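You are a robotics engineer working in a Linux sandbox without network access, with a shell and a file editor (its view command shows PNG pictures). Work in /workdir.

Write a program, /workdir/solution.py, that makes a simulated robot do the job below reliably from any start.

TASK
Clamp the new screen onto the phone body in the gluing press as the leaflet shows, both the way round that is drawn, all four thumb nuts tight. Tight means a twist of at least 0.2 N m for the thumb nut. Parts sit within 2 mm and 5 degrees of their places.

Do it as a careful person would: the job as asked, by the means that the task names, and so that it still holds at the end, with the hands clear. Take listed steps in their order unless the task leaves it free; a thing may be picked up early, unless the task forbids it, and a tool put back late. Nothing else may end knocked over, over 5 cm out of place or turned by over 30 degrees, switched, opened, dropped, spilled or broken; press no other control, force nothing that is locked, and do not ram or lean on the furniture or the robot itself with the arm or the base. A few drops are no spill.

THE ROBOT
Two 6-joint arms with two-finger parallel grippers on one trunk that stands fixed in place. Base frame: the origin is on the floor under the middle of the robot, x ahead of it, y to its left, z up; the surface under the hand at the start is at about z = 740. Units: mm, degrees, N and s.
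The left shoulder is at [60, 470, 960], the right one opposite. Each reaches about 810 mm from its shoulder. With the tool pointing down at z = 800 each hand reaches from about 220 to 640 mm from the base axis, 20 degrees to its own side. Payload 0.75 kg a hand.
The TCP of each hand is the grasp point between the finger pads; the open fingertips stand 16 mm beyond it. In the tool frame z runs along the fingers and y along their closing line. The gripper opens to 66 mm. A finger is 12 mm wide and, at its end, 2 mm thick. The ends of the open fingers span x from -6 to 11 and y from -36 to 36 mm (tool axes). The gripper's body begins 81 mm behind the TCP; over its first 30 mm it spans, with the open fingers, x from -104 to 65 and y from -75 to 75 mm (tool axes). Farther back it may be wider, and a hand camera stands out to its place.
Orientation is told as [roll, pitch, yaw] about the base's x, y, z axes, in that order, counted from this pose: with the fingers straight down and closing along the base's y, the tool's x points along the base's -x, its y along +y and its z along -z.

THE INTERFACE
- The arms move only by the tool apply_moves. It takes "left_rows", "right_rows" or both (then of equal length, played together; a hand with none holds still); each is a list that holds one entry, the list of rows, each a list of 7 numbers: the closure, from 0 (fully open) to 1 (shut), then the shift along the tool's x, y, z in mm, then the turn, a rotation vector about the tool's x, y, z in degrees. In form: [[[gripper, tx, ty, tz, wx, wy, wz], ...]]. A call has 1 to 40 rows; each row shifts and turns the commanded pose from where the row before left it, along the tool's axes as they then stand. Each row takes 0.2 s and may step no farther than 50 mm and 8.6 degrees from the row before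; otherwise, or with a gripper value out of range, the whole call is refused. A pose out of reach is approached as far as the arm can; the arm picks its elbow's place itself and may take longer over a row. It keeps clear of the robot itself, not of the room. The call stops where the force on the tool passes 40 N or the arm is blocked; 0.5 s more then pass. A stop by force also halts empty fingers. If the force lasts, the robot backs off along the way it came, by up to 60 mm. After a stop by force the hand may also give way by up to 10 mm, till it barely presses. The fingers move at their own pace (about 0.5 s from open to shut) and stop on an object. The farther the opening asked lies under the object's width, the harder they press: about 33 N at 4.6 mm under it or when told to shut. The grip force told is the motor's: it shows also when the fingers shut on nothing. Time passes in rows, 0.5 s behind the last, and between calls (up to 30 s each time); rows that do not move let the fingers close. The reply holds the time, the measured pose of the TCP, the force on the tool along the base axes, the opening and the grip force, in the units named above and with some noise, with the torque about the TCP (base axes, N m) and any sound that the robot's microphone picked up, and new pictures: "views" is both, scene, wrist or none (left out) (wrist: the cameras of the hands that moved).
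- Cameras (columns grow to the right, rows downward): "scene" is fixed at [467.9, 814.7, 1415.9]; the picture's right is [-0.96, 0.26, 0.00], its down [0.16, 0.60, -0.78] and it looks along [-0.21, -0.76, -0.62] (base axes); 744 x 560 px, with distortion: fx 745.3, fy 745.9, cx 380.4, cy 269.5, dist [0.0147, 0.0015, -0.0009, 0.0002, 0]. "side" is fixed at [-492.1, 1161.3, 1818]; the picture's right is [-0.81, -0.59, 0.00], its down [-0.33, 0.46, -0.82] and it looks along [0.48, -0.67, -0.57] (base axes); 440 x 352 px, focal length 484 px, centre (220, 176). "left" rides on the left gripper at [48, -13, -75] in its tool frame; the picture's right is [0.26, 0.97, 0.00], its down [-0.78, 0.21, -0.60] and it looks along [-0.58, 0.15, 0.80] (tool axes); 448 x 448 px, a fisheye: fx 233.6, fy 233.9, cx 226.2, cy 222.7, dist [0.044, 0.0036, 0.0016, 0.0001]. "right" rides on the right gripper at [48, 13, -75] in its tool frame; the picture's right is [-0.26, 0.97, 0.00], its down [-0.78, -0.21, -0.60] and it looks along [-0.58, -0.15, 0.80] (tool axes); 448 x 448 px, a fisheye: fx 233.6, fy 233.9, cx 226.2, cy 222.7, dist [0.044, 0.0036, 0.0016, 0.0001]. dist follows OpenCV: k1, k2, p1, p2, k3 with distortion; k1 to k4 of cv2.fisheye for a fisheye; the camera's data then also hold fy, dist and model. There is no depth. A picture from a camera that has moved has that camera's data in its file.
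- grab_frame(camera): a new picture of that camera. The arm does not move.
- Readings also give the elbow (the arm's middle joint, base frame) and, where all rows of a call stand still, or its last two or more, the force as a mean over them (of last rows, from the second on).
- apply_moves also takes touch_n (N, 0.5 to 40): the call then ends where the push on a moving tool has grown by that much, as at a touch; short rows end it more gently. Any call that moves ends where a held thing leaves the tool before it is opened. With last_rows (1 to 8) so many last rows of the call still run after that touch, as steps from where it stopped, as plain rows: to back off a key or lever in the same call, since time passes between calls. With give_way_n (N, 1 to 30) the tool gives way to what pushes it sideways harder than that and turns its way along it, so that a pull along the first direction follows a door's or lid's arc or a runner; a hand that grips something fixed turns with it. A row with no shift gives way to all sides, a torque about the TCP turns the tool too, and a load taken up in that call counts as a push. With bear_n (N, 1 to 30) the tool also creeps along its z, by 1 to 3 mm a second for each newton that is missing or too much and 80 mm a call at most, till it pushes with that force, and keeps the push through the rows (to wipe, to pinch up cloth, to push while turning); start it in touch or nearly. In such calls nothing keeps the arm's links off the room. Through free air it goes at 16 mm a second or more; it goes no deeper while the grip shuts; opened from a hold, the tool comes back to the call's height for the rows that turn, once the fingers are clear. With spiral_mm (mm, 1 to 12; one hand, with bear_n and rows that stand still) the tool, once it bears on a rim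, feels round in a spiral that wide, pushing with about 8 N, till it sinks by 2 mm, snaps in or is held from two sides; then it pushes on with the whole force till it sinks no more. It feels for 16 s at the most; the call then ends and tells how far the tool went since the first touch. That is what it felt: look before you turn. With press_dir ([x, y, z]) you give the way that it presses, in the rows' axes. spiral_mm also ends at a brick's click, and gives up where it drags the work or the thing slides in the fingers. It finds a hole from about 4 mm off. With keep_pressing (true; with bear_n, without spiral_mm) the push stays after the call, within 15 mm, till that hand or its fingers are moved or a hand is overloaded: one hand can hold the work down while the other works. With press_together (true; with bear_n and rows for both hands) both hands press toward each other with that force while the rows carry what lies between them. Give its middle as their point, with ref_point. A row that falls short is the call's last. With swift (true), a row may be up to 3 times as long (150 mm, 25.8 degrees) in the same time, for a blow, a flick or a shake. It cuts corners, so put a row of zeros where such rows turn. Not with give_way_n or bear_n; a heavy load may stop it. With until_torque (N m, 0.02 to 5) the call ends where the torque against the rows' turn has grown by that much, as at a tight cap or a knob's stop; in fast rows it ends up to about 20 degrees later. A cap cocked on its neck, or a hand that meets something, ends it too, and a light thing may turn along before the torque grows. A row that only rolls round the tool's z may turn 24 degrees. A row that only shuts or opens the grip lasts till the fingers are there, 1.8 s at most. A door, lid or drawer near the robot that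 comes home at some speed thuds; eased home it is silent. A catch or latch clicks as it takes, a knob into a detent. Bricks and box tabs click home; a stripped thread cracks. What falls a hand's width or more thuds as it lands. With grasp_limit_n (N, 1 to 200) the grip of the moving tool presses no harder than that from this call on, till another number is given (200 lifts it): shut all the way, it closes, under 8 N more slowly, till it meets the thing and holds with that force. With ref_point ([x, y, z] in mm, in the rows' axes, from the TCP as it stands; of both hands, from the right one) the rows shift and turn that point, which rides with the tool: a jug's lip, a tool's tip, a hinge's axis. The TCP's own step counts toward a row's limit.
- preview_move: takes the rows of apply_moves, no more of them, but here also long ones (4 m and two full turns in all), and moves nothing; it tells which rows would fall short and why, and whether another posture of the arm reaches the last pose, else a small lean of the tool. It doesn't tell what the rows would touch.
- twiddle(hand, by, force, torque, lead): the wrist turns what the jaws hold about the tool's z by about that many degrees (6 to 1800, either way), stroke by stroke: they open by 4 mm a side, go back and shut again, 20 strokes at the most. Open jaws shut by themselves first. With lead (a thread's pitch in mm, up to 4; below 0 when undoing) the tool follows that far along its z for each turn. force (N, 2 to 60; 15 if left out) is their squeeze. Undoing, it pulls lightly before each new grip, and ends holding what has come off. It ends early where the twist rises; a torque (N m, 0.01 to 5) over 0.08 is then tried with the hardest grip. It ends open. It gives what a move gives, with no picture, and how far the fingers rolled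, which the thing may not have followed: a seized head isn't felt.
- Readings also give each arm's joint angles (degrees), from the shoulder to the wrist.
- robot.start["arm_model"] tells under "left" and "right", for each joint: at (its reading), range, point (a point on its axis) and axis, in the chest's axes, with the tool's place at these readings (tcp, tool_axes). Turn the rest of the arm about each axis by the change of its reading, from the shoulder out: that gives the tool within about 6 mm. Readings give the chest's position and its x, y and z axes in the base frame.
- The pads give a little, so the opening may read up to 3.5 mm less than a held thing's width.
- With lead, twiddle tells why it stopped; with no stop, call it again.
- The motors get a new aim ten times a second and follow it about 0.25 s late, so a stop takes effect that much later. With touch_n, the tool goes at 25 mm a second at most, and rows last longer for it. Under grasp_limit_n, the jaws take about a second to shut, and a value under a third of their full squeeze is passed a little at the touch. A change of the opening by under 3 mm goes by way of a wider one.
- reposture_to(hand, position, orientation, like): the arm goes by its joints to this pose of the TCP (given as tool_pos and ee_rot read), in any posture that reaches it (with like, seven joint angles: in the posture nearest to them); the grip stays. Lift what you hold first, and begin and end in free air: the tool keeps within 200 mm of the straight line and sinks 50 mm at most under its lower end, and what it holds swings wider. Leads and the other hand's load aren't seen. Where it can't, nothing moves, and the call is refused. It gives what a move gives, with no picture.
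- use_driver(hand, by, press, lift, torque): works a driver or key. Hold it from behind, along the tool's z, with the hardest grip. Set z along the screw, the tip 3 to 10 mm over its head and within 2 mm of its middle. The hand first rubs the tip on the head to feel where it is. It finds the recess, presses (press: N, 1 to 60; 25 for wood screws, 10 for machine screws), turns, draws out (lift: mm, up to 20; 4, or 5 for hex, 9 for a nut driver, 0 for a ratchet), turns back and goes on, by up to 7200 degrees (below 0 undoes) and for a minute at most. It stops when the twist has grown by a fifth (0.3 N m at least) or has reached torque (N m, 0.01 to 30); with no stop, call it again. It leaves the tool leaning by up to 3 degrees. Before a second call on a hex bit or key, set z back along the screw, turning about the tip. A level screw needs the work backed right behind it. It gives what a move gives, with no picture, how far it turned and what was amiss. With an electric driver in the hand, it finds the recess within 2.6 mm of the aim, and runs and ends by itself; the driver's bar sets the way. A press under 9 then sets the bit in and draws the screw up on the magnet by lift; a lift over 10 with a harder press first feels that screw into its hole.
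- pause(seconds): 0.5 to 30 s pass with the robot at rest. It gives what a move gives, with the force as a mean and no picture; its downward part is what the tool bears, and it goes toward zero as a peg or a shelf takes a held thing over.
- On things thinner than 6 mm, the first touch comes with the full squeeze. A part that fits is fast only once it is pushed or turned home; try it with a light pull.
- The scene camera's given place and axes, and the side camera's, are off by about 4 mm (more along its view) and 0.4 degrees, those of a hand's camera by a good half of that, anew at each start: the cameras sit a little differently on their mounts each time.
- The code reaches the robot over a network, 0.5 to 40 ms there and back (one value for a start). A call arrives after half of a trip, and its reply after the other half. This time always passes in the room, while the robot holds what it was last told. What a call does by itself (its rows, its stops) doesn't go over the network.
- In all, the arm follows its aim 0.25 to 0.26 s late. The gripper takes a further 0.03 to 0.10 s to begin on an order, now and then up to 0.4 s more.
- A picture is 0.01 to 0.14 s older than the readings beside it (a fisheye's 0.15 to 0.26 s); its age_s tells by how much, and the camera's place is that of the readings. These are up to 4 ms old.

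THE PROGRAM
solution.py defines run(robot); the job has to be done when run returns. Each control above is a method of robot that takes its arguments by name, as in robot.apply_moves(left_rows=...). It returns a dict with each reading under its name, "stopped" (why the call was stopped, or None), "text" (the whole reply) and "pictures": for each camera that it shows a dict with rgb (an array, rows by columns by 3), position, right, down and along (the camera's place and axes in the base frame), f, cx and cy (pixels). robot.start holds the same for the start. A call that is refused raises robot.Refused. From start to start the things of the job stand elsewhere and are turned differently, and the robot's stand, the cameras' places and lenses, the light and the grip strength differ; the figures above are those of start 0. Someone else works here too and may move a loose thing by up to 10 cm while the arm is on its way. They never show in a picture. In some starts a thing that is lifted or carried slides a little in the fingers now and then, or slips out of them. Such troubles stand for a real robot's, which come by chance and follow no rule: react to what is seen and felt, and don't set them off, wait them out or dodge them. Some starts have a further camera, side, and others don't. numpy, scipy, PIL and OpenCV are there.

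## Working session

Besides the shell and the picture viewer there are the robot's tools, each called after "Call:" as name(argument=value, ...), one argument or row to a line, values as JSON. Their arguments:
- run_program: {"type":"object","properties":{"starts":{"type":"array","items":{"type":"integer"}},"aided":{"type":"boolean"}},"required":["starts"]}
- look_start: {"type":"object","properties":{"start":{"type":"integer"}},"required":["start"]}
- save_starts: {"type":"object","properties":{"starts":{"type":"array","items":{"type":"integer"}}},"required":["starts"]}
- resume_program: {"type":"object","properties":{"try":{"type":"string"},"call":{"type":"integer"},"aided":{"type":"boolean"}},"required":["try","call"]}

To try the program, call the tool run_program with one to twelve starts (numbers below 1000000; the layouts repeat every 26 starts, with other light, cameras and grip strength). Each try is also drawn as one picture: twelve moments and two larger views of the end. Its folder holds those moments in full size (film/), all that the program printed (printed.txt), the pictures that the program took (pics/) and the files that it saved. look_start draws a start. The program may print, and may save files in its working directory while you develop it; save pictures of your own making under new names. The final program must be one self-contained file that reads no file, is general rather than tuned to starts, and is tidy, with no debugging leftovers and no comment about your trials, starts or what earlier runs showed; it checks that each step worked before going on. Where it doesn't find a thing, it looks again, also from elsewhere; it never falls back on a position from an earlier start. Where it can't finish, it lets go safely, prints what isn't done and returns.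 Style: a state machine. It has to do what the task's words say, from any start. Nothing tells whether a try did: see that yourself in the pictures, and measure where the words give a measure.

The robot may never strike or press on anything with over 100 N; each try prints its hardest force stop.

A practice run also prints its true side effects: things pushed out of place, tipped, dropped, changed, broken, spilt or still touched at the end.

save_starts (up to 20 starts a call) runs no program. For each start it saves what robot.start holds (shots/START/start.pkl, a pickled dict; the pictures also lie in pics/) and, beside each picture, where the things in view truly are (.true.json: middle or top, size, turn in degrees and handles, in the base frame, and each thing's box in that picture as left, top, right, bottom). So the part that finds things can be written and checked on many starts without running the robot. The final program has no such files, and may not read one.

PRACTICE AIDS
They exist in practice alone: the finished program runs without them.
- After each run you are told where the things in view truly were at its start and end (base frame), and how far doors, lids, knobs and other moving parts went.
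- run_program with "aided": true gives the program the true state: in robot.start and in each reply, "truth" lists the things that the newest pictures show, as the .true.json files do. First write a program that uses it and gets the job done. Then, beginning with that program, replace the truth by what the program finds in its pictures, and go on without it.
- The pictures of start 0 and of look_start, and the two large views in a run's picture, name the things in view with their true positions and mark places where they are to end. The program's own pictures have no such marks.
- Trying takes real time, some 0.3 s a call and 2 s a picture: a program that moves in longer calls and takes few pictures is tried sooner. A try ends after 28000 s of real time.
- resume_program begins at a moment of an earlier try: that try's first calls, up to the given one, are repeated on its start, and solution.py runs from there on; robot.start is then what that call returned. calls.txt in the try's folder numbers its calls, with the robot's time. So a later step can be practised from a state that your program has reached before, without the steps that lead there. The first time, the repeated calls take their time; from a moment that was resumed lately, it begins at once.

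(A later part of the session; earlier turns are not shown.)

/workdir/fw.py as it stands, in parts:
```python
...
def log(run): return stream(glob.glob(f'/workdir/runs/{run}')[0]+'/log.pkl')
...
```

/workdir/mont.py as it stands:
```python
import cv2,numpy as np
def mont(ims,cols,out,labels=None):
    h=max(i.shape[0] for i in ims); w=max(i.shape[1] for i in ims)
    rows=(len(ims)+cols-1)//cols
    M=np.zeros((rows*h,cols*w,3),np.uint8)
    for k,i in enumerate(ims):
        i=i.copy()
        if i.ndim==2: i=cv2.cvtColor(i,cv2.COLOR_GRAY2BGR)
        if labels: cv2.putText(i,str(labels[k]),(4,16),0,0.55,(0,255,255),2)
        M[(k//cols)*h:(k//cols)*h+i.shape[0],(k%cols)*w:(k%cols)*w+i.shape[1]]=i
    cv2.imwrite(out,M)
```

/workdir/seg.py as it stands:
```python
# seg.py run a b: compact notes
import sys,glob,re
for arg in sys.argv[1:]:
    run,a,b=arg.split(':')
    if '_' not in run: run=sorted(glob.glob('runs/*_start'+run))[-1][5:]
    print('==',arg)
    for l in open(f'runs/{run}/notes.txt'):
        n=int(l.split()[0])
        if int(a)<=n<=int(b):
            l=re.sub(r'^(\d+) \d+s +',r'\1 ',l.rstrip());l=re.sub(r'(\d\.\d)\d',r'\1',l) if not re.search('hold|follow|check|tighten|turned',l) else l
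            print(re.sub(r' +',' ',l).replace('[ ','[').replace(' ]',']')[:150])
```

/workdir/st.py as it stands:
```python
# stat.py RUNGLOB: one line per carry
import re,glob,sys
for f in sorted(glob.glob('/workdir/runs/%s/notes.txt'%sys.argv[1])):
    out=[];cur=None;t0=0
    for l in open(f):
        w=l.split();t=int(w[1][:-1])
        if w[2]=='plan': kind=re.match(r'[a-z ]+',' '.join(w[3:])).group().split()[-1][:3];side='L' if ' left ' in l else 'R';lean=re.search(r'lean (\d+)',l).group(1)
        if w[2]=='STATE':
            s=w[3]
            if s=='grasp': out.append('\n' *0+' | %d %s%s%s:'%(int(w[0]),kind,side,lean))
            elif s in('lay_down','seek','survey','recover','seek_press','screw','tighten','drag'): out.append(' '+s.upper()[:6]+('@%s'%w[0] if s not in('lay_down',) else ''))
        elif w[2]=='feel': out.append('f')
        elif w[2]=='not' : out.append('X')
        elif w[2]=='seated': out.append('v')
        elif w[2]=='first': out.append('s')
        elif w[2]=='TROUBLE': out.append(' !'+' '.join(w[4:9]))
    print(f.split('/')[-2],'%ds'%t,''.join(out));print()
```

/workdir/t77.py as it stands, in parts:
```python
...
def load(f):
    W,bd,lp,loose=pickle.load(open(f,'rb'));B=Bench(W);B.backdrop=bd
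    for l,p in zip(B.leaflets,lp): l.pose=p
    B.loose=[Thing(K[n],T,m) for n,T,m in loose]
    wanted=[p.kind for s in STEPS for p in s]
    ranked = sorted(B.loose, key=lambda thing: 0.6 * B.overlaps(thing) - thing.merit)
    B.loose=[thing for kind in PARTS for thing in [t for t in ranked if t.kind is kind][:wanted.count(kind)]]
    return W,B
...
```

View /workdir/v/s.png

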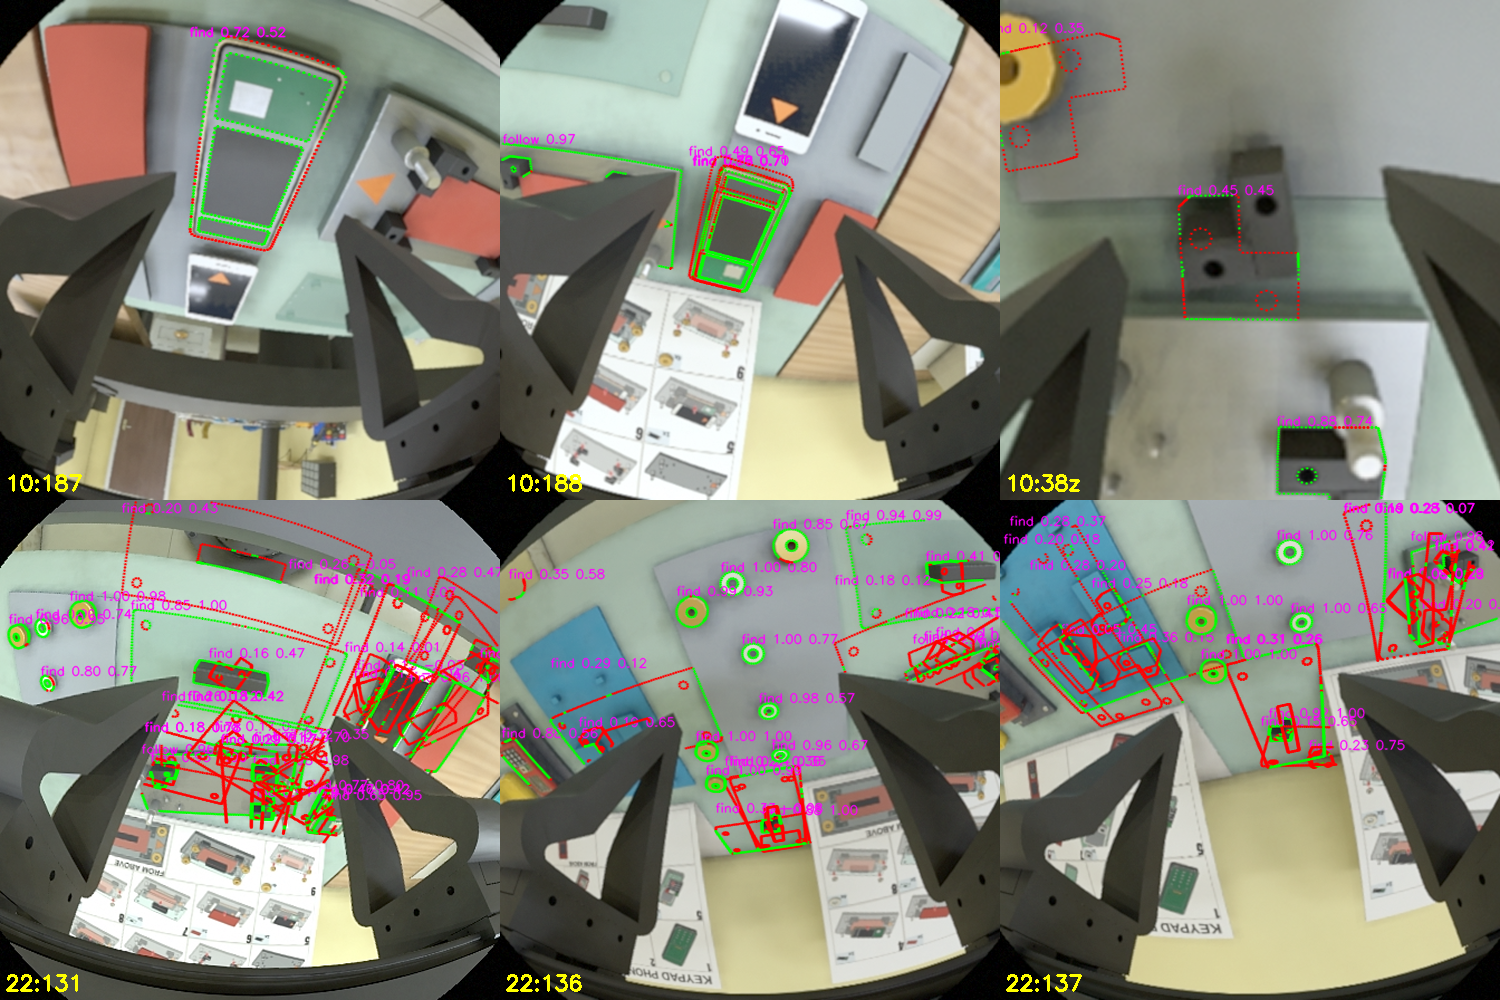

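```bash
cd /workdir && cat src/e_kinds.py && cat fw.py | head -90 && cat t78.py
```

```text
# ---------------------------------------------------------------- the things of the job

@dataclass(eq=False)
class Kind:
    """A kind of thing: its looks, the coloured patch that gives it away, and how it is gripped."""
    name: str
    shapes: tuple
    tint: str
    area: tuple             # the patch's least and greatest area
    period: float           # the turn after which the thing looks the same; 0 if it is round
    rest: float             # the likeliest height of its underside
    gate: float = 0.0       # the height in the press at which it meets what guides it
    grips: tuple = ()       # x, y and the tool's yaw (degrees) in the thing's frame, the width, and a cost
    band: tuple = (0, 0)    # the heights on the thing between which the fingertips hold it
    squeeze: float = 200.0  # the hardest that the fingers may press it (N)
    pieces: list = None
    patch: list = None

    def __post_init__(self):
        self.pieces = self.pieces or [piece for shape in self.shapes for piece in shape.pieces]
        self.patch = self.patch or self.pieces
        self.corners = np.vstack(self.pieces)
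        self.mark = np.vstack(self.patch).mean(0)
        self.radius = np.hypot(*self.corners[:, :2].T).max()
        self.small = bool(self.radius < 30)

    def __call__(self, eye):
        return Edges.join([shape(eye) for shape in self.shapes])

    def alike(self):
        """The turns that leave the thing as it was."""
        return [pose(rz(a)) for a in np.arange(0, 2 * np.pi - 0.01, self.period or 15 * DEG)]


def arrow(tip, foot, half, z):
    return np.array([(tip, 0, z), (foot, -half, z), (foot, half, z)], float)


def across(width, spots=(0, -14, 14, -26, 26)):
    return tuple((x, 0, yaw, width, abs(x) / 7) for x in spots for yaw in (0, 180))


def all_round(width, diagonal=0):
    """Grips of a round thing; the diagonal ones cost more if it rests on a square post."""
    return tuple((0, 0, yaw, width, diagonal * (20 < yaw % 90 < 70)) for yaw in range(0, 360, 15))


QUARTERS = ((1, 1), (-1, 1), (-1, -1), (1, -1))
STUDS = [(92.0 * sx, 34.3 * sy) for sx, sy in QUARTERS]
BASE_TOP, PIN_TOP, BLOCK_TOP, STUD_TOP = 14.0, 22.5, 30.8, 54.7
POSTS = [prism(ring(r, BASE_TOP, 8, stud), top - BASE_TOP) for stud in STUDS for r, top in ((6.5, 34), (4, STUD_TOP))]
STUD_ENDS = [prism(ring(4, 46, 8, stud), STUD_TOP - 46) for stud in STUDS]
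NUT_WIDTH, PITCH = 26.5, 1.25
BASE_ARROW, SCREEN_ARROW = arrow(-106.6, -84, 13.25, BASE_TOP), arrow(-46.7, -30.1, 10.05, 3)
BASE_RIM, BASE_MARK = drawn(oblong(220, 110, BASE_TOP), 2.5, (0, 0.6, 0)), drawn(BASE_ARROW, 1.5, (0, 0.15, 0))
LEG = np.array([(x, y, z) for x, z in ((0, 0), (13.1, 0), (13.1, 16.8), (1.7, 16.8), (0, 14.6)) for y in (-16, 13.1)])
BOARD = oblong(31.9, 46.9, 8, centre=(-41.3, 0))
HANDLE = prism(oblong(68, 15, 8), 23.5)
WASHER_RIM, WASHER_HOLE = drawn(ring(10, 3.8, 32), 2, (-0.25, 0.3, -0.1)), drawn(ring(4.4, 3.8, 16), 2, (0.25, -0.3, 0.1))

PRESS = Kind(
    "press", (flat(BASE_RIM, BASE_MARK),), "orange", (60, 520), 2 * np.pi, TABLE,
    pieces=[prism(oblong(220, 110, 0), BASE_TOP)] + POSTS, patch=[BASE_ARROW])
BLOCK = Kind(
    "corner block", (Shape([LEG, LEG[:, [1, 0, 2]]], 1.2, (0.5, 0, 0),
                           [drawn(ring(2.7, 16.8, 12, hole), 2, (0.6, 0, 0)) for hole in ((8, -8), (-8, 8))]),),
    "black", (330, 1700), 2 * np.pi, 744, PIN_TOP, band=(4, 16.8),
    grips=tuple((x, y, yaw + flip, width, 0) for flip in (0, 180) for x, y, yaw, width in (
        (6.55, -1.45, 0, 29.1), (-1.45, 6.55, 90, 29.1), (6.55, -10, 90, 13.1), (-10, 6.55, 0, 13.1))))
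PAD = Kind(
    "silicone pad", (Shape([prism(oblong(126.4, 58.3, 0, 3.5), 5)], 2.5, (0, 0.1, -0.05)),),
    "red", (3000, 11000), np.pi, 751, BLOCK_TOP, across(58), (0.5, 5))
BODY = Kind(
    "phone body", (Shape([prism(oblong(126.8, 58.4, 0, 5), 8)], 2.5, (0, 0.12, -0.1),
                         [drawn(BOARD, 2.5, (0, -0.15, 0)), drawn(oblong(60.5, 45.1, 8, centre=(9.05, 0)), 2.5, (0.4, 0, 0)),
                          drawn(oblong(13.8, 46.9, 8, centre=(50.4, 0)), 2.5, (0.4, 0, 0))]),),
    "green", (500, 2000), 2 * np.pi, 751, BLOCK_TOP, across(58), (1.5, 8), patch=[BOARD])
SCREEN = Kind(
    "screen", (Shape([prism(oblong(126, 58.1, 0, 5.5), 3)], 2.5, (-0.2, 0, 0),
                     [drawn(oblong(98.9, 52.3, 3, centre=(0.8, 0)), 2.5, (0.15, 0, 0)),
                      drawn(SCREEN_ARROW, 1.5, (-0.2, 0.05, 0))]),),
    "orange", (60, 350), 2 * np.pi, 751, BLOCK_TOP, across(58), (-0.7, 3), patch=[SCREEN_ARROW])
PLATE = Kind(
    "pressure plate", (Shape([prism(oblong(212, 94, 0), 8)], 3, (0.3, -1.0, 0),
                             [drawn(ring(4.6, 8, 10, stud), 3, (-0.3, 1.0, 0)) for stud in STUDS]),
                       Shape([HANDLE], 2, (0.3, 0, 0))),
    "black", (750, 4500), np.pi, 741, STUD_TOP, across(15, (0,)), (13, 31.5), patch=[HANDLE])
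WASHER = Kind(
    "washer", (flat(WASHER_RIM, WASHER_HOLE),),
    "white", (150, 520), 0, 749, STUD_TOP, all_round(20, 3), (0, 3.8), 14, pieces=[prism(ring(10, 0), 3.8)])
NUT = Kind(
    "thumb nut", (Shape([prism(ring(13.25, 6), 8.2), prism(ring(7.3, 0, 16), 6)], 1.7, (0, 0.1, -0.1),
                        [drawn(ring(4.3, 14.2, 16), 2, (0.3, 0, 0))]),),
    "brass", (280, 1100), 0, 743, STUD_TOP, all_round(NUT_WIDTH), (3.5, 14.2))
PARTS = (BLOCK, PAD, BODY, SCREEN, PLATE, WASHER, NUT)


def washer_in_shade(eye):
    """All of a washer's edges that show; between the fingers it may be lighter or darker than its ground."""
    rim, hole = (edges.moved(pose(p=(0, 0, -3.8)), 0) for edges in (WASHER_RIM, WASHER_HOLE))
    sight = hole.point + (eye - hole.point) * 3.8 / eye[2]
    return Edges.join([WASHER_RIM, WASHER_HOLE, rim[((eye - rim.point) * rim.outward).sum(1) > 15],
                       hole[np.hypot(*sight[:, :2].T) < 3.9]]).moved(np.eye(4), (0.35, 0.45, 0.2))


@dataclass(eq=False)
class Thing:
    """A loose part in the room's frame, or a part's place in the press's frame."""
    kind: Kind
    pose: np.ndarray
    merit: float = 0.0
    fallen: bool = False


# The leaflet's steps, each with its places in the press, whose arrow points along -x.
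STEPS = (
    [Thing(BLOCK, pose(rz(k * np.pi / 2), (63.4 * sx, 29.4 * sy, BASE_TOP))) for k, (sx, sy) in enumerate(QUARTERS)],
    [Thing(PAD, pose(p=(0, 0, BASE_TOP)))],
    [Thing(BODY, pose(p=(0, 0, 19)))],
    [Thing(SCREEN, pose(p=(0, 0, 27)))],
    [Thing(PAD, pose(p=(0, 0, 30)))],
    [Thing(PLATE, pose(p=(0, 0, 35)))],
    [Thing(WASHER, pose(p=(*stud, 43))) for stud in STUDS],
    [Thing(NUT, pose(p=(*stud, 47))) for stud in STUDS],
)


def plate_over_base(eye):
    """The plate's far top edges, where they show against the base."""
    rim = drawn(oblong(212, 94, 8), 4, (0, -0.8, 0))
    behind = rim.point + (rim.point - eye) * 29 / (eye[2] - 8)
    return rim[(np.abs(behind[:, :2]) < (108, 53)).all(1) & (((eye - rim.point) * rim.outward).sum(1) < 0)]


# What shows well of the parts once the plate is on.
UNDER_GLASS = {
    PAD: [flat(drawn(oblong(126.4, 58.3, 5), 4, (0, 0.45, 0)))],
    PLATE: [plate_over_base, Shape([HANDLE], 3, (0.3, 0, 0))],
    WASHER: [Shape(WASHER.pieces, 3, (-0.1, 0.3, -0.25))],
}


def assembly(placed, glass, eye):
    """The press as seen from eye with these parts in it, and with the plate over it at the pose glass, or None."""
    solids = [(None, planes_of(post)) for post in POSTS]
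    solids += [(t, planes_of(carry(t.pose, piece))) for t in placed for piece in (t.kind.patch if t.kind is PLATE else t.kind.pieces)]
    parts = [(None, BASE_RIM), (None, BASE_MARK)]
    if glass is None:
        parts += [(t, BLOCK(carry(inv(t.pose), eye))[::2].moved(t.pose)) for t in placed if t.kind is BLOCK]
    else:
        bare, dimmed = (crossing(planes_of(carry(glass, PLATE.pieces[0])), BASE_RIM.point, eye, margin) for margin in (1.5, -1.5))
        parts = [(None, BASE_RIM[bare < 0]), (None, BASE_RIM[dimmed > 0].moved(np.eye(4), (0, 1.2, 0))),
                 (None, BASE_MARK.moved(np.eye(4), (0, 0.35, 0)))]
        for t in placed:
            parts += [(t, shape(carry(inv(t.pose), eye)).moved(t.pose)) for shape in UNDER_GLASS.get(t.kind, ())]
    return replace(PRESS, shapes=(flat(*(part[np.all([crossing(planes, part.point, eye, 1.0) < 3.5 for t, planes in solids
                                                      if t is None or t is not owner], 0)] for owner, part in parts)),))
import glob,pickle,sys,time,os
for _f in sorted(glob.glob('/workdir/src/[a-z]_*.py')): exec(compile(open(_f).read(),_f,'exec'))
from mont import mont
np.set_printoptions(precision=2,suppress=True,linewidth=180)
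def draw(v,sc=2,crop=None,gam=.7):
    im=(255*(v.lens['rgb'][:,:,::-1]/255.)**gam).astype(np.uint8)
    im=cv2.resize(im,None,fx=sc,fy=sc,interpolation=cv2.INTER_CUBIC)
    uv,ok=v.debug[:2]
    for u,a in zip(uv,ok): cv2.circle(im,tuple(((u+.5)*sc*16-8).astype(int)),14,(0,255,0) if a else (0,0,255),-1,cv2.LINE_AA,4)
    if crop:
        c=((uv.min(0)+uv.max(0))/2*sc).astype(int);r=int(crop*sc)
        im=cv2.copyMakeBorder(im,r,r,r,r,0)[c[1]:c[1]+2*r,c[0]:c[0]+2*r]
    return im
def rect(v,X,z,x0,x1,y0,y1,s,gam=.8):
    xs,ys=np.meshgrid(np.arange(x0,x1,1/s),np.arange(y1,y0,-1/s))
    uv=v.project(carry(X,np.stack([xs,ys,xs*0+z],-1)))
    im=View.sample(np.ascontiguousarray(v.lens['rgb'][:,:,::-1]),uv,cv2.INTER_CUBIC)
    return (255*(im/255.)**gam).astype(np.uint8)
def note(*a,**k): pass
def keep(*a,**k): pass
def stream(p):
    out=[]
    with open(p,'rb') as f:
        while True:
            try: out.append(pickle.load(f))
            except (EOFError,pickle.UnpicklingError): return out
def unpack(o):
    for p in o['pictures'].values():
        if 'rgb' not in p: p['rgb']=cv2.imdecode(p['png'],1)
    return o
def log(run): return stream(glob.glob(f'/workdir/runs/{run}')[0]+'/log.pkl')
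TRACE=[]
def trace(view,tag,kind,fit,extra=None): TRACE.append((tag,kind.name,fit.share,fit.count,extra,getattr(fit,'debug',(np.zeros((0,2)),[]))[:2]))
def overlay(rgb,marks,sc=1.4):
    im=cv2.resize((255*(rgb[:,:,::-1]/255.)**.7).astype(np.uint8),None,fx=sc,fy=sc,interpolation=cv2.INTER_CUBIC)
    for uv,ok,txt in marks:
        for u,a in zip(uv,ok): cv2.circle(im,tuple(((u+.5)*sc*16-8).astype(int)),10,(0,255,0) if a else (0,0,255),-1,cv2.LINE_AA,4)
        if len(uv): cv2.putText(im,txt,tuple(np.maximum(uv.min(0)*sc,(0,12)).astype(int)),0,.42,(255,0,255),1,cv2.LINE_AA)
    return im
NAME={'corner block':BLOCK,'silicone pad':PAD,'phone body':BODY,'new screen':SCREEN,'pressure plate':PLATE,'nylon washer':WASHER,'thumb nut':NUT,'press base':PRESS}
def mapimg(B):
    H=B.heights();im=np.dstack([H*0,np.clip((H-740)*2,0,255),H*0]).astype(np.uint8)
    for t in B.loose: cv2.putText(im,t.kind.name.split()[-1][:2]+'%.1f'%t.merit,cells(t.pose[:3,3]).tolist(),0,.35,(255,255,255))
    return im[100:620,30:400]
import io,zlib,base64
_ALL_STEPS=STEPS
_src=open('/workdir/dev.py').read()
exec(_src[_src.index('def _named'):_src.index('def snapshot')]+_src[_src.index('def thaw'):_src.index('def restore')])
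class _R: pass
def snaps(run): return stream(glob.glob(f'/workdir/runs/{run}')[0]+'/snap.pkl')
def job_at(run,n,state=None,L=None):
    L=L or log(run);S=[s for s in snaps(run) if s[0]<=n and state in (None,s[1])][-1]
    r=_R();r.start=unpack(L[0]);J=Job(r);thaw(J,S[2]);return J
__name__='x';exec(open('t77.py').read())
def why(s,xy,kind,alone=True):
    W,B=load(f'/tmp/bench_start{s}.pkl');t=min((t for t in B.loose if t.kind is kind),key=lambda t:np.hypot(*(t.pose[:2,3]-xy)))
    P=Planner(W,B.heights(B.loose if alone else [t]),{h:[] for h in HANDS});poses,widths=grasps(kind);poses=t.pose@poses;side='right'
    q=joints(side,poses)-W.error[side][:6];far=stretch(side,poses);fl=P.floor(kind,t.pose);rows=[]
    for k in range(len(poses)):
        pts=hand_points(gape(widths[k]));h=np.where(P.tight>fl+1,P.tight,0)
        p=carry(poses[k],pts);c_=cells(p);c=p[:,2]-h[c_[:,1],c_[:,0]]
        ok=(far[k]<REACH)&(abs(q[k,3])<100*DEG)&(abs(q[k,5])<165*DEG)&(abs(q[k,4]-70*DEG)<48*DEG)
        if far[k]<REACH+30: rows.append((c.min(),ok,kind.grips[k//len(LEANS)][2:4],round(LEANS[k%len(LEANS)]/DEG),round(far[k]),(q[k]/DEG).round(),pts[c.argmin()].round(),p[c.argmin()].round()))
    print(s,t.pose[:3,3],t.pose[:3,2],fl)
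    for r in sorted(rows,key=lambda r:-r[0])[:7]: print('  %.1f'%r[0],*r[1:])
why(24,(661,-162),NUT);why(7,(568,-55),NUT)
W,B=load('/tmp/bench_start9.pkl');print([t.pose[:2,3] for t in B.loose if t.kind is BLOCK])
st=pickle.load(open('shots/0/start.pkl','rb'));print([(j['range']) for j in st['arm_model']['right']['joints']] if 'joints' in st['arm_model']['right'] else st['arm_model']['right'])
```

```bash
cd /workdir && python st.py '019_start15' | cut -c1-700; python seg.py 15:12:39 15:103:123 15:388:432 | grep -v 'aim\|STATE\|follow\|find' | cut -c1-120 | head -90
```

```text
019_start15 851s  SURVEY@2 | 12 bloR0:fffv | 39 bloR7:v | 62 bloR21:v | 85 bloR0: LAY_DO | 103 bloL14:v | 124 padL21:fv | 148 bodL0: LAY_DO | 182 bodL21:Xfv | 212 scrL21:Xv | 243 padL21: !fingers missed the silicone pad RECOVE@250 | 253 padL21:XXX !left arm was stopped: out RECOVE@291 LAY_DO | 303 padL21:XXv SEEK@343 | 346 padR14: !silicone pad is not where RECOVE@347 | 350 padR14:v | 368 plaR14:ffffv SURVEY@404 SURVEY@413 SURVEY@422 SURVEY@431

== 15:12:39
12 found off by [-2.3 2.8 0.4] lean 0
12 plan corner block [441.5 -208.5 742.4] right cost 0.2 lean 0 width 13 place [63.4 -29.4]
15 lower: left 6.8 pushed 0.0 [-1.4 -1.1]
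16 lower: left 0.3 pushed 0.0 [0.9 0.7]
17 gripped 12.1 [1.1 -0.3 -0.3 -0.3 -0.2 0.1]
18 hold corner block 0.93 127 [-0.31 0.05 1.39 -0.08 0.07 0.37]
18 overhang -2.5
19 hold corner block 0.96 130 [-0.01 0.01 -0.04 0.02 -0.02 -0.02]
20 hold corner block 0.85 116 [0. 0. -0. -0.01 0.03 -0.01]
22 lower: left 12.5 pushed 0.0 [-2.2 -1.1]
23 lower: left 9.7 pushed 0.0 [-2.7 0.2]
24 lower: left 3.7 pushed 0.0 [-0.4 2.5]
25 lower: left 3.3 pushed 2.7 [-0.6 2.4]
26 lower: left 3.2 pushed 6.0 [-0.7 2.2]
27 lower: left 2.9 pushed 9.7 [-0.6 2.1]
28 feel [-2.9 -0.8 -2.7 -1.0 0.0 1.2]
29 feel [-2.7 -0.5 -2.8 -0.3 0.4 1.2]
30 feel [1.1 -0.1 2.3 -0.3 -0.6 -0.0]
31 lower: left -2.6 pushed 0.0 [0.9 -0.1]
31 lower: left 3.9 pushed 0.0 [0.9 -0.1]
32 lower: left 2.9 pushed 2.3 [0.7 -0.3]
33 lower: left 0.9 pushed 0.0 [0.8 -0.2]
34 lower: left 1.0 pushed 2.1 [1. -0.1]
35 lower: left 0.9 pushed 5.0 [0.9 -0.1]
35 seated [0.9 -0.1 1.0 -0.4 -0.6 -0.2]
38 check corner block 0.99 179 [0.23 -0.28 -0.64 0.87 0.28 -0.15]
38 plan corner block [539.5 -174.2 742.] right cost 0.6 lean 7 width 29 place [63.4 29.4]
39 found off by [-4.6 -2.4 0.4] lean 1
39 plan corner block [534.8 -176.7 742.4] right cost 0.6 lean 7 width 29 place [63.4 29.4]
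== 15:103:123
103 found off by [0.5 -1.4 -0.9] lean 0
103 plan corner block [334.3 30.4 746.1] left cost 1.8 lean 14 width 29 place [-63.4 29.4]
108 lower: left 6.8 pushed 0.0 [-3.1 2.2]
109 lower: left 0.9 pushed 0.0 [-2.0 0.8]
110 lower: left -1.5 pushed 0.0 [-1.7 0.6]
111 gripped 28.1 [-1.8 0.6 1.5 0.2 0.3 -0.0]
112 hold corner block 0.83 93 [0.2 -0.3 1.23 -0.34 -0.32 -0.45]
112 overhang -0.8
113 hold corner block 0.84 94 [0.07 0.06 -0.02 0.28 -0.14 0.11]
114 hold corner block 0.84 94 [0. -0.02 -0.02 0.05 -0.12 0.08]
115 lower: left 11.8 pushed 0.0 [-1.7 2.4]
116 lower: left 6.8 pushed 0.0 [-0.8 0.9]
117 lower: left -1.2 pushed 0.0 [0.1 -0.0]
117 lower: left 5.3 pushed 0.0 [0.1 -0.0]
118 lower: left 4.0 pushed 2.7 [0.2 0.1]
119 lower: left 2.1 pushed 4.2 [0.2 0.0]
120 lower: left 2.1 pushed 8.2 [0.1 0.0]
120 seated [0.1 0.0 -0.1 0.0 -0.4 -0.1]
123 check corner block 0.96 128 [0.02 -0.24 -0.97 0.37 -0.35 0.35]
123 plan silicone pad [504.1 231.0 759.1] left cost 5.6 lean 21 width 58 place [0. 0.]
== 15:388:432
388 lower: left 8.2 pushed 0.0 [-0.5 -0.9]
389 lower: left 5.6 pushed 0.0 [-0.9 -0.6]
390 lower: left 5.5 pushed 3.9 [-0.7 -0.5]
391 lower: left 5.3 pushed 7.7 [-1.0 -0.7]
391 lower: left 3.3 pushed 0.0 [-1.0 -0.7]
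392 lower: left 3.1 pushed 2.6 [-1.1 -0.6]
393 lower: left 2.8 pushed 5.6 [-1.4 -0.7]
394 lower: left 2.8 pushed 9.6 [-1.3 -0.7]
395 feel [-1.0 -1. -2.5 -1. -0.6 -0.0]
396 feel [-1.2 -1.1 -2.1 -0.3 -0.2 0.3]
397 feel [0.8 -1.1 -1.8 -0.7 -1.1 -0.1]
398 feel [-1.5 -2.2 -0.7 -1.4 -0.3 -0.1]
399 lower: left 0.9 pushed 0.0 [-1.2 -1.9]
399 seated [-1.2 -1.9 -0.8 -1.2 -0.4 -0.0]
402 check pressure plate 0.46 108 [-0.94 0.41 9.45 -1.99 0.49 -0.65]
403 check pressure plate 0.85 248 [-1.69 0.88 3.47 0.48 1.33 -0.04]
404 check pressure plate 0.72 200 [-0.81 0.38 2.66 -0.2 1.4 -0.25]
404 plan pressure plate [494.1 -22.5 777.6] left cost 1000.0 lean 0 width 15 place [0. 0.]
413 loose [('plate', [496.0, -28.0, 771.0], 1.5), ('asher', [323.0, -261.0, 754.0], 1.6), ('asher', [455.0, -262.0, 755.
413 plan pressure plate [495.8 -27.8 770.8] left cost 1000.0 lean 0 width 15 place [0. 0.]
422 loose [('asher', [456.0, -261.0, 755.0], 1.6), ('asher', [324.0, -260.0, 754.0], 1.5), ('asher', [389.0, -261.0, 753
431 loose [('asher', [323.0, -261.0, 754.0], 1.5), ('asher', [389.0, -261.0, 753.0], 1.4), ('asher', [456.0, -262.0, 754
```

```bash
cd /workdir && python seg.py 15:124:350 | grep -v 'aim\|STATE\|follow\|find\|lower\|hold' | cut -c1-130 | head -70; cat > t81.py <<'E'
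exec(open('fw.py').read())
import sys
# t81 run namepart a b: truth of things over calls when it changes
run=sorted(glob.glob('runs/*_start'+sys.argv[1]))[-1][5:] if '_' not in sys.argv[1] else sys.argv[1]
L=log(run);last=None
for n,o in enumerate(L):
    if 'truth' in o and o['truth'] and int(sys.argv[3])<=n<=int(sys.argv[4]):
        tr=[(np.round(t.get('middle',t.get('top'))).astype(int).tolist(),round(t.get('turn',t.get('turn_deg',0)))) for t in o['truth'] if sys.argv[2] in t['name']]
        if len(sys.argv)>5: tr=[t for t in tr if np.hypot(t[0][0]-float(sys.argv[5]),t[0][1]-float(sys.argv[6]))<25]
        if tr and tr!=last: print(n,tr);last=tr
E
python - <<'E'
exec(open('/workdir/fw.py').read())
L=log('019_start15');print([o['truth'][0] for o in L if o.get('truth')][0])
E
```

```text
== 15:124:350
124 found off by [7.8 4.7 -5.4] lean 0
124 plan silicone pad [512.0 235.7 753.6] left cost 5.8 lean 21 width 58 place [0. 0.]
130 gripped 57.1 [1.7 -0.3 0.2 -0.1 -0.0 0.1]
131 overhang -1.0
142 feel [1.4 -1.2 -3.7 -0.5 -0.2 0.2]
144 seated [0.8 -0.8 -0.1 -0.2 -0.2 0.0]
147 check silicone pad 0.72 111 [1.66 0.57 -0.92 -0.04 -0.02 0.16]
147 plan phone body [507.6 141.6 753.1] left cost 11.8 lean 0 width 58 spot [511.6 236.1]
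148 found off by [3.9 3.4 -0.7] lean 0
148 plan phone body [511.5 145.1 752.4] left cost 11.8 lean 0 width 58 spot [511.6 236.1]
169 gripped 57.6 [0.8 -0.6 -0.1 0.0 0.0 -0.1]
170 overhang -0.5
178 laid at [-0.2 0.8 1.2 -0.0 -0.3 0.]
181 plan phone body [511.8 235.2 752.8] left cost 5.7 lean 21 width 58 place [0. 0.]
182 found off by [1.0 -1.4 0.1] lean 0
182 plan phone body [512.9 233.8 752.9] left cost 5.7 lean 21 width 58 place [0. 0.]
192 gripped 57.5 [0.1 -1.5 1.9 -0.1 0.0 0.0]
193 overhang 0.3
195 not in [1.2 -2.2 0.4 -0.2 -0.6 -0.1]
202 feel [2.7 -12.0 -1.2 -2.3 -1.5 0.2]
208 seated [-0. -1.6 -1.7 0.1 -0.2 -0.0]
211 check phone body 0.63 217 [-0.9 -0.59 -0.01 -0.23 -0.02 -0.14]
211 plan screen [361.8 140.4 749.] left cost 5.5 lean 21 width 58 place [0. 0.]
212 found off by [-5.6 5.4 3.5] lean 0
212 plan screen [356.2 145.9 752.5] left cost 5.5 lean 21 width 58 place [0. 0.]
225 gripped 56.8 [-0.4 0.9 1. 0.2 0.4 0.1]
226 overhang 1.9
233 not in [-1.8 2.0 -0.2 -0.3 -0.3 -0.1]
239 seated [-0.4 0.5 -3.7 0.3 -0.2 -0.1]
242 check screen 0.91 275 [-0.25 -0. 0.44 -0.69 0.34 0.29]
242 plan silicone pad [353.7 233.3 755.3] left cost 5.1 lean 21 width 58 place [0. 0.]
243 found off by [6.1 4.1 8.] lean 1
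243 plan silicone pad [359.9 237.5 763.3] left cost 5.1 lean 21 width 58 place [0. 0.]
250 gripped 0.0 [2.4 -0.4 1.8 -0.5 -0.6 0.1]
250 TROUBLE the fingers missed the silicone pad
252 plan silicone pad [359.8 237.8 762.2] left cost 5.8 lean 21 width 58 place [0. 0.]
253 found off by [-3.7 -1.8 -9.9] lean 0
253 plan silicone pad [356.1 235.9 752.3] left cost 5.9 lean 21 width 58 place [0. 0.]
260 gripped 57.0 [-1.1 0.5 -0.2 0.1 0.6 -0.1]
261 overhang 1.2
268 not in [-8.1 8.4 -39.1 3.1 3.4 -0.0]
274 not in [-14.0 11.4 -56.2 4.4 4.6 -0.5]
284 not in [-3.1 7.4 -30.4 2.4 2.5 0.8]
291 stopped ['left hand out of reach, approached as far as the arm can: row 2 (row 2: joint 2 at its end (1 is at the shoulder); s
291 TROUBLE the left arm was stopped: out of reach
299 laid at [-0.0 0. 0.9 -0.8 -2.3 0.2]
302 plan silicone pad [356.1 235.9 751.4] left cost 7.8 lean 21 width 58 place [0. 0.]
303 found off by [-0.1 -0.6 0.9] lean 0
303 plan silicone pad [355.9 235.3 752.3] left cost 7.7 lean 21 width 58 place [0. 0.]
315 gripped 57.2 [1.4 -0.8 -0.1 -0.0 -0.2 0.0]
316 overhang 0.8
322 not in [-0.6 1.9 0.4 0.7 0.4 -0.2]
329 not in [-1.9 0.9 -0.6 0.3 -0.3 -0.4]
338 seated [-0.6 0.4 -1.1 0.4 -0.0 0.1]
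341 check silicone pad 0.82 115 [2.18 2.81 -0.11 0.7 0.25 0.25]
342 check silicone pad 0.84 114 [1.35 0.11 5.06 0.73 -0.42 0.01]
343 check silicone pad 0.00 0 [0. 0. 0. 0. 0. 0.]
344 in place? [0. 0.]
344 check silicone pad 0.81 95 [0.45 0.9 3.78 0.57 -0.17 -0.12]
344 plan silicone pad [498.5 -25.1 772.2] right cost 2.0 lean 14 width 58 place [0. 0.]
346 found off by [-1.8 1.0 -1.4] lean 0
346 plan silicone pad [496.6 -24.1 770.8] right cost 2.1 lean 14 width 58 place [0. 0.]
347 TROUBLE the silicone pad is not where it was
349 plan silicone pad [496.6 -24.1 770.8] right cost 2.7 lean 14 width 58 place [0. 0.]
350 found off by [-0.2 0.7 -0.2] lean 0
350 plan silicone pad [496.4 -23.4 770.5] right cost 2.7 lean 14 width 58 place [0. 0.]
{'name': 'press base', 'centre': [500.0, -23.0, 767.0], 'size': [220.0, 110.0, 55.0], 'yaw': -88.0, 'tilt': 0, 'foot_top_z': [740.0, 795.0]}
```

```bash
cd /workdir && sed -i "s/t.get('middle',t.get('top'))/t['centre']/; s/t.get('turn',t.get('turn_deg',0))/t['yaw']/" t81.py && python t81.py 15 block 0 432 530 42; python seg.py 15:193:208 15:261:275 | grep -v 'STATE\|follow\|find\|hold' | cut -c1-130; python - <<'E'
exec(open('/workdir/fw.py').read())
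L=log('019_start15')
for n in (193,194,195,196,198,201,202,262,263,264,266,268,274,290,291): o=L[n];print(n,o['left_tool_pos'],o['left_ee_rot'],o['left_joint angles'],o['left_elbow'],o['left_contact_force'])
st=L[0]['arm_model']['left'];print(st.keys() if hasattr(st,'keys') else st)
print([j['range'] for j in st['joints']])
E
grep -n "def joints" -A32 src/a_geometry.py | head -70
```

```text
113 [([525, 46, 789], 2)]
114 [([526, 40, 780], 2)]
115 [([527, 38, 780], 1)]
116 [([527, 39, 775], 1)]
117 [([525, 40, 767], 2)]
118 [([525, 40, 765], 2)]
119 [([525, 40, 764], 2)]
122 [([526, 40, 762], 2)]
138 [([527, 40, 762], 2)]
141 [([527, 40, 763], 2)]
142 [([526, 40, 762], 2)]
145 [([527, 40, 763], 2)]
146 [([526, 40, 762], 2)]
202 [([526, 40, 762], 0)]
205 [([526, 40, 762], 2)]
207 [([527, 40, 762], 2)]
208 [([526, 40, 762], 2)]
232 [([526, 40, 763], 2)]
234 [([526, 40, 762], 2)]
321 [([527, 40, 763], 2)]
323 [([526, 40, 762], 2)]
328 [([527, 39, 763], 2)]
330 [([526, 39, 762], 2)]
356 [([530, 42, 768], -11)]
365 [([530, 42, 768], -10)]
366 [([530, 42, 768], -9)]
389 [([530, 42, 768], -10)]
390 [([530, 42, 768], -11)]
391 [([530, 42, 768], -12)]
392 [([530, 41, 768], -14)]
393 [([531, 41, 768], -15)]
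395 [([531, 41, 768], -17)]
397 [([530, 41, 770], -18)]
398 [([531, 42, 769], -18)]
399 [([530, 42, 769], -19)]
401 [([530, 42, 770], -19)]
== 15:193:208
193 overhang 0.3
195 aim 0 [1.1 -2.1 0. -0.2 -0.5 -0.1] height -0.5
195 not in [1.2 -2.2 0.4 -0.2 -0.6 -0.1]
197 aim 0 [2.0 -2.4 0. -0.5 -0.5 0.0] height 14.6
198 aim 1 [-0.2 0.1 0. -0.0 0.0 0.0] height 11.1
198 lower: left 15.1 pushed 0.0 [-2.8 2.7]
199 lower: left 16.2 pushed 5.1 [-3.5 3.7]
200 lower: left 7.9 pushed 0.0 [-2.2 2.1]
201 lower: left 17.1 pushed 13.2 [-2.5 3.3]
202 feel [2.7 -12.0 -1.2 -2.3 -1.5 0.2]
203 lower: left 1.1 pushed 0.0 [2.0 -9.1]
204 lower: left -0.1 pushed 0.0 [2.1 -8.9]
205 lower: left 6.8 pushed 0.0 [-0.3 -2.0]
206 lower: left 5.5 pushed 2.7 [-0.4 -1.3]
207 lower: left 5.4 pushed 6.6 [-0.6 -1.1]
207 lower: left 3.4 pushed 0.0 [-0.6 -1.1]
208 lower: left 1.1 pushed 0.0 [-0. -1.6]
208 seated [-0. -1.6 -1.7 0.1 -0.2 -0.0]
== 15:261:275
261 overhang 1.2
263 aim 0 [3.2 -4.3 0. -0.7 -0.1 -0.2] height 33.8
264 aim 1 [-1.0 0.0 0. 0.6 0.5 0.0] height 46.0
265 aim 2 [0.9 -2.0 0. 0.1 0.2 -0.0] height 30.3
266 aim 3 [-0.7 0.2 0. 0.5 0.5 -0.2] height 39.4
266 lower: left 40.8 pushed 0.0 [-8.8 8.2]
267 lower: left 41.2 pushed 4.4 [-8.8 9.1]
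268 not in [-8.1 8.4 -39.1 3.1 3.4 -0.0]
270 aim 0 [4.9 -4.2 0. -0.5 -0.6 -1.3] height 44.5
271 aim 1 [-2.1 3.2 0. 1.3 1.5 -0.0] height 51.6
272 aim 2 [0.6 1.2 0. 0.8 0.5 0.1] height 63.1
273 aim 3 [-0.2 -0.9 0. 0.7 0.7 0.1] height 44.8
274 aim 4 [-3.6 1.3 0. 1.1 1.1 -0.6] height 56.2
274 not in [-14.0 11.4 -56.2 4.4 4.6 -0.5]
193 [530.3, 224.5, 791.9] [-2.6, 18.0, -2.4] [24.2, 61.3, 0.0, 42.3, 9.0, 92.3, 21.3] [324.2, 349.8, 1051.7] [0.6, 0.2, -2.8]
194 [497.5, -25.4, 809.6] [-3.0, 23.0, 90.2] [44.3, 66.4, 0.0, 29.9, 15.4, 65.8, 131.0] [273.3, 265.6, 1025.7] [-1.9, 1.6, 0.5]
195 [499.1, -22.7, 787.5] [-2.9, 23.4, 90.4] [44.0, 67.2, 0.0, 32.5, 16.2, 62.3, 129.7] [275.8, 264.3, 1020.5] [3.1, -3.6, -1.3]
196 [501.5, -24.7, 809.8] [-3.9, 24.1, 90.1] [44.0, 65.4, 0.0, 32.0, 16.0, 63.4, 130.1] [276.8, 262.9, 1035.2] [6.5, -7.5, -2.9]
198 [503.0, -27.5, 799.5] [-4.6, 24.2, 89.6] [44.2, 66.8, 0.0, 31.3, 15.8, 62.2, 129.8] [277.3, 260.5, 1024.5] [3.6, -3.1, -0.7]
201 [502.7, -28.1, 801.5] [-4.5, 24.2, 89.1] [44.2, 67.2, 0.0, 30.2, 15.9, 63.1, 129.5] [275.1, 261.2, 1021.2] [-6.7, 6.7, 2.1]
202 [498.0, -13.5, 785.3] [-2.1, 21.3, 90.4] [43.7, 67.1, 0.0, 32.6, 15.2, 64.5, 129.8] [276.4, 262.6, 1022.8] [-0.4, 2.1, 0.8]
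262 [495.5, -25.4, 810.0] [2.4, -23.3, -89.4] [44.3, 66.0, 0.0, 30.6, 15.9, 65.7, -48.9] [274.6, 263.8, 1030.4] [0.7, -0.3, 0.9]
263 [504.6, -30.3, 824.5] [4.3, -25.2, -90.3] [44.0, 66.4, 0.0, 27.6, 16.2, 65.9, -49.4] [275.8, 262.5, 1025.8] [-15.3, 14.3, 4.3]
264 [510.4, -35.6, 837.0] [6.0, -27.3, -91.3] [43.8, 66.2, 0.0, 26.2, 16.9, 65.1, -50.2] [276.4, 261.8, 1026.8] [-13.3, 12.3, 5.6]
266 [509.1, -35.0, 830.3] [5.6, -26.8, -90.8] [43.9, 66.5, 0.0, 26.8, 16.8, 64.6, -49.9] [277.1, 264.4, 1026.2] [-7.7, 7.2, 4.2]
158:def joints(side, T):
159-    """The elbow-up joint angles for a tool pose (or for several)."""
160-    x, y, z = np.moveaxis(T[..., :3, 3] - T[..., :3, 2] * HAND - SHOULDER[side], -1, 0)
161-    upper, crank = np.linalg.norm(UPPER_ARM), np.arctan2(UPPER_ARM[0], UPPER_ARM[2])
162-    bend = np.arccos(np.clip((x * x + y * y + z * z - upper ** 2 - FOREARM ** 2) / (2 * upper * FOREARM), -1, 1))
163-    swing = np.arctan2(y, x)
164-    shoulder = (np.arctan2(np.hypot(x, y), z) - crank
165-                - np.arctan2(FOREARM * np.sin(bend), upper + FOREARM * np.cos(bend)))
166-    pitch = shoulder + bend + crank
167-    along = np.stack([np.cos(swing) * np.sin(pitch), np.sin(swing) * np.sin(pitch), np.cos(pitch)], -1)
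168-    across = np.stack([-np.sin(swing), np.cos(swing), 0 * swing], -1)
169-    M = np.stack([np.cross(across, along), across, along], -2) @ T[..., :3, :3]
170-    return np.stack([swing, shoulder, bend + crank, np.arctan2(M[..., 1, 2], M[..., 0, 2]),
171-                     np.arccos(np.clip(M[..., 2, 2], -1, 1)), np.arctan2(M[..., 2, 1], -M[..., 2, 0])], -1)
172-
173-
174-def within_reach(side, T, reach=REACH):
175-    """The pose, drawn level toward the shoulder as far as the arm needs."""
176-    w = T[:3, 3] - T[:3, 2] * HAND - SHOULDER[side]
177-    over = np.hypot(*w[:2]) - np.sqrt(reach ** 2 - w[2] ** 2)
178-    return shifted(T, -max(over, 0.0) * unit(w * (1, 1, 0)))
179-
180-
181-def swung(T, d):
182-    """The tool pose swung about the wrist, so that the fingers move by d."""
183-    R = turn(np.cross(T[:3, 2], d) / HAND)
184-    return pose(R @ T[:3, :3], T[:3, 3] + (R - np.eye(3)) @ T[:3, 2] * HAND)
185-
186-
187-def hand_at(x, y, z, lean=0.0):
188-    """A tool pose with the fingers down, tipped forward by lean degrees."""
189-    return pose(ry(-lean * DEG) @ DOWN, (x, y, z))
190-Traceback (most recent call last):
  File "<stdin>", line 3, in <module>
KeyError: 'left_tool_pos'
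```

```bash
cd /workdir && sed -n 118,157p src/a_geometry.py; cat dev.py | head -60; python - <<'E'
exec(open('/workdir/fw.py').read())
L=log('019_start15');print([k for k in L[262]]);print(L[262]['text'][:900])
st=pickle.load(open('shots/0/start.pkl','rb'))['arm_model']['left'];print(st)
E
```

```text
def apart(a, b):
    """The horizontal distance between two poses."""
    return np.hypot(*(a[:2, 3] - b[:2, 3]))


# ---------------------------------------------------------------- the robot's build

HANDS = ("left", "right")
SHOULDER = {"left": np.array([60.0, 470.0, 960.0]), "right": np.array([60.0, -470.0, 960.0])}
UPPER_ARM, FOREARM, HAND = np.array([59.55, 0.0, 300.0]), 300.0, 199.75
DOWN = np.diag([-1.0, 1.0, -1.0])
WIDE = 66.0
REACH = 598.0
TIP = np.array([2.5, 0.0, 16.4])


def forward(side, q):
    """The tool's pose at these joint angles, and its Jacobian in the tool's frame."""
    R1 = rz(q[0])
    R2 = R1 @ ry(q[1])
    R3 = R2 @ ry(q[2])
    R4 = R3 @ rz(q[3])
    R5 = R4 @ ry(q[4])
    R6 = R5 @ rz(q[5])
    shoulder = SHOULDER[side]
    elbow = shoulder + R2 @ UPPER_ARM
    wrist = elbow + R3[:, 2] * FOREARM
    tcp = wrist + R6[:, 2] * HAND
    axes = np.array([UP, R1[:, 1], R1[:, 1], R3[:, 2], R4[:, 1], R5[:, 2]])
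    levers = tcp - np.array([shoulder, shoulder, elbow, wrist, wrist, wrist])
    return pose(R6, tcp), np.vstack([(np.cross(axes, levers) @ R6).T, (axes @ R6).T])


def stretch(side, T):
    """How far the wrist is from the shoulder at this tool pose (or these poses)."""
    return np.linalg.norm(T[..., :3, 3] - T[..., :3, 2] * HAND - SHOULDER[side], axis=-1)




# ======== development hooks
import pickle, time, os
np.set_printoptions(precision=2, suppress=True, linewidth=200)
_DEV = {"n": 0, "clock": 0.0, "t0": time.process_time()}


def note(*a, detail=False, show=False):
    s = "%d %.0fs " % (_DEV["n"], _DEV["clock"]) + " ".join("%.2f" % x if isinstance(x, float) else str(x) for x in a)
    with open("notes.txt", "a") as f:
        f.write(s + "\n")
    if show:
        print(s)


def keep(tag, **data):
    with open("keep.pkl", "ab") as f:
        pickle.dump((tag, _DEV["n"], data), f)


def trace(view, tag, kind, fit, extra=None):
    if tag != "find":
        note("   " + tag, kind.name, "%.2f" % fit.share, fit.count, extra / [1, 1, 1, DEG, DEG, DEG])
    keep("trace", what=tag, kind=kind.name, side=view.side, share=fit.share, count=fit.count, extra=extra, X=fit.X,
         marks=getattr(fit, "debug", (np.zeros((0, 2)), []))[:2])


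import io, zlib, base64


def _named():
    named = {"kind " + k.name: k for k in PARTS + (PRESS,)}
    named.update({"place %d %d" % (i, j): p for i, step in enumerate(_ALL_STEPS) for j, p in enumerate(step)})
    named.update({"class " + c.__name__: c for c in (World, Bench, Arm, Thing, Plan, Leaflet)})
    return named


def snapshot(job, state):
    note("STATE", state.__name__)
    ids = {id(v): k for k, v in _named().items()}
    ids[id(job.arms["left"].robot)] = "robot"

    class P(pickle.Pickler):
        def persistent_id(self, o):
            if isinstance(o, dict) and "pictures" in o and "text" in o:
                return "reply"
            if getattr(o, "__name__", "") == "<lambda>":
                return "lambda"
            return ids.get(id(o))
    f = io.BytesIO()
    P(f).dump(vars(job))
    with open("snap.pkl", "ab") as g:
        pickle.dump((_DEV["n"], state.__name__, zlib.compress(f.getvalue())), g)


def thaw(job, blob):
    named = dict(_named(), **{"lambda": None}, robot=job.arms["left"].robot, reply=job.arms["left"].robot.start)

    class U(pickle.Unpickler):
['stopped', 'text', 'clock', 'left_tool_pos', 'left_ee_rot', 'left_contact_force', 'left_moment', 'left_opening', 'left_gripper_force', 'left_joint angles', 'left_elbow', 'right_tool_pos', 'right_ee_rot', 'right_contact_force', 'right_moment', 'right_opening', 'right_gripper_force', 'right_joint angles', 'right_elbow', "left joints allow a turn about the tool's z of", 'chest position', 'chest axes', 'truth', 'pictures', 'call']
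clock: 441.7
left_tool_pos: [495.5, -25.4, 810.0]
left_ee_rot: [2.4, -23.3, -89.4]
left_contact_force: [0.7, -0.3, 0.9]
left_moment: [0.05, 0.13, -0.04]
left_opening: 57.0
left_gripper_force: 22.4
left_joint angles: [44.3, 66.0, 0.0, 30.6, 15.9, 65.7, -48.9]
left_elbow: [274.6, 263.8, 1030.4]
right_tool_pos: [285.6, -377.6, 966.0]
right_ee_rot: [0.0, -3.5, 1.8]
right_contact_force: [-0.4, -0.2, -0.1]
right_moment: [-0.01, -0.01, 0.02]
right_opening: 66.2
right_gripper_force: 0.1
right_joint angles: [23.2, -21.0, 0.0, 129.7, -1.3, 68.1, 21.8]
right_elbow: [14.4, -492.5, 1262.3]
left joints allow a turn about the tool's z of: [120.0, -220.0]
chest position: [0.1, -0.0, 960.1]
chest axes: [[1.0, 0.0, 0.0], [0.0, 1.0, 0.0], [0.0, 0.0, 1.0]]
{'at': [52.59, 19.5, 0.0, 73.4, -0.02, 88.02, 52.28], 'range': [[-175.0, 175.0], [-104.0, 70.0], [0.0, 0.0], [2.0, 178.0], [-175.0, 175.0], [-105.0, 126.0], [-175.0, 175.0]], 'point': [[60.0, 470.0, -48.0], [60.0, 470.0, 0.0], [60.0, 470.0, 0.0], [154.9, 345.9, 262.9], [276.3, 187.2, 252.8], [336.9, 107.9, 247.8], [335.9, 109.2, 143.0]], 'axis': [[0.0, 0.0, -1.0], [0.7943, 0.6075, 0.0], [0.0, 0.0, 0.0], [0.7943, 0.6075, 0.0], [-0.6067, 0.7933, 0.0505], [0.7943, 0.6075, 0.0004], [0.0094, -0.013, 0.9999]], 'slides': [False, False, False, False, False, False, False], 'tcp': [335.1, 110.5, 48.1], 'tool_axes': [[-1.0, 0.0046, 0.0087], [0.0047, 0.9999, 0.0129], [-0.0086, 0.013, -0.9999]]}
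```

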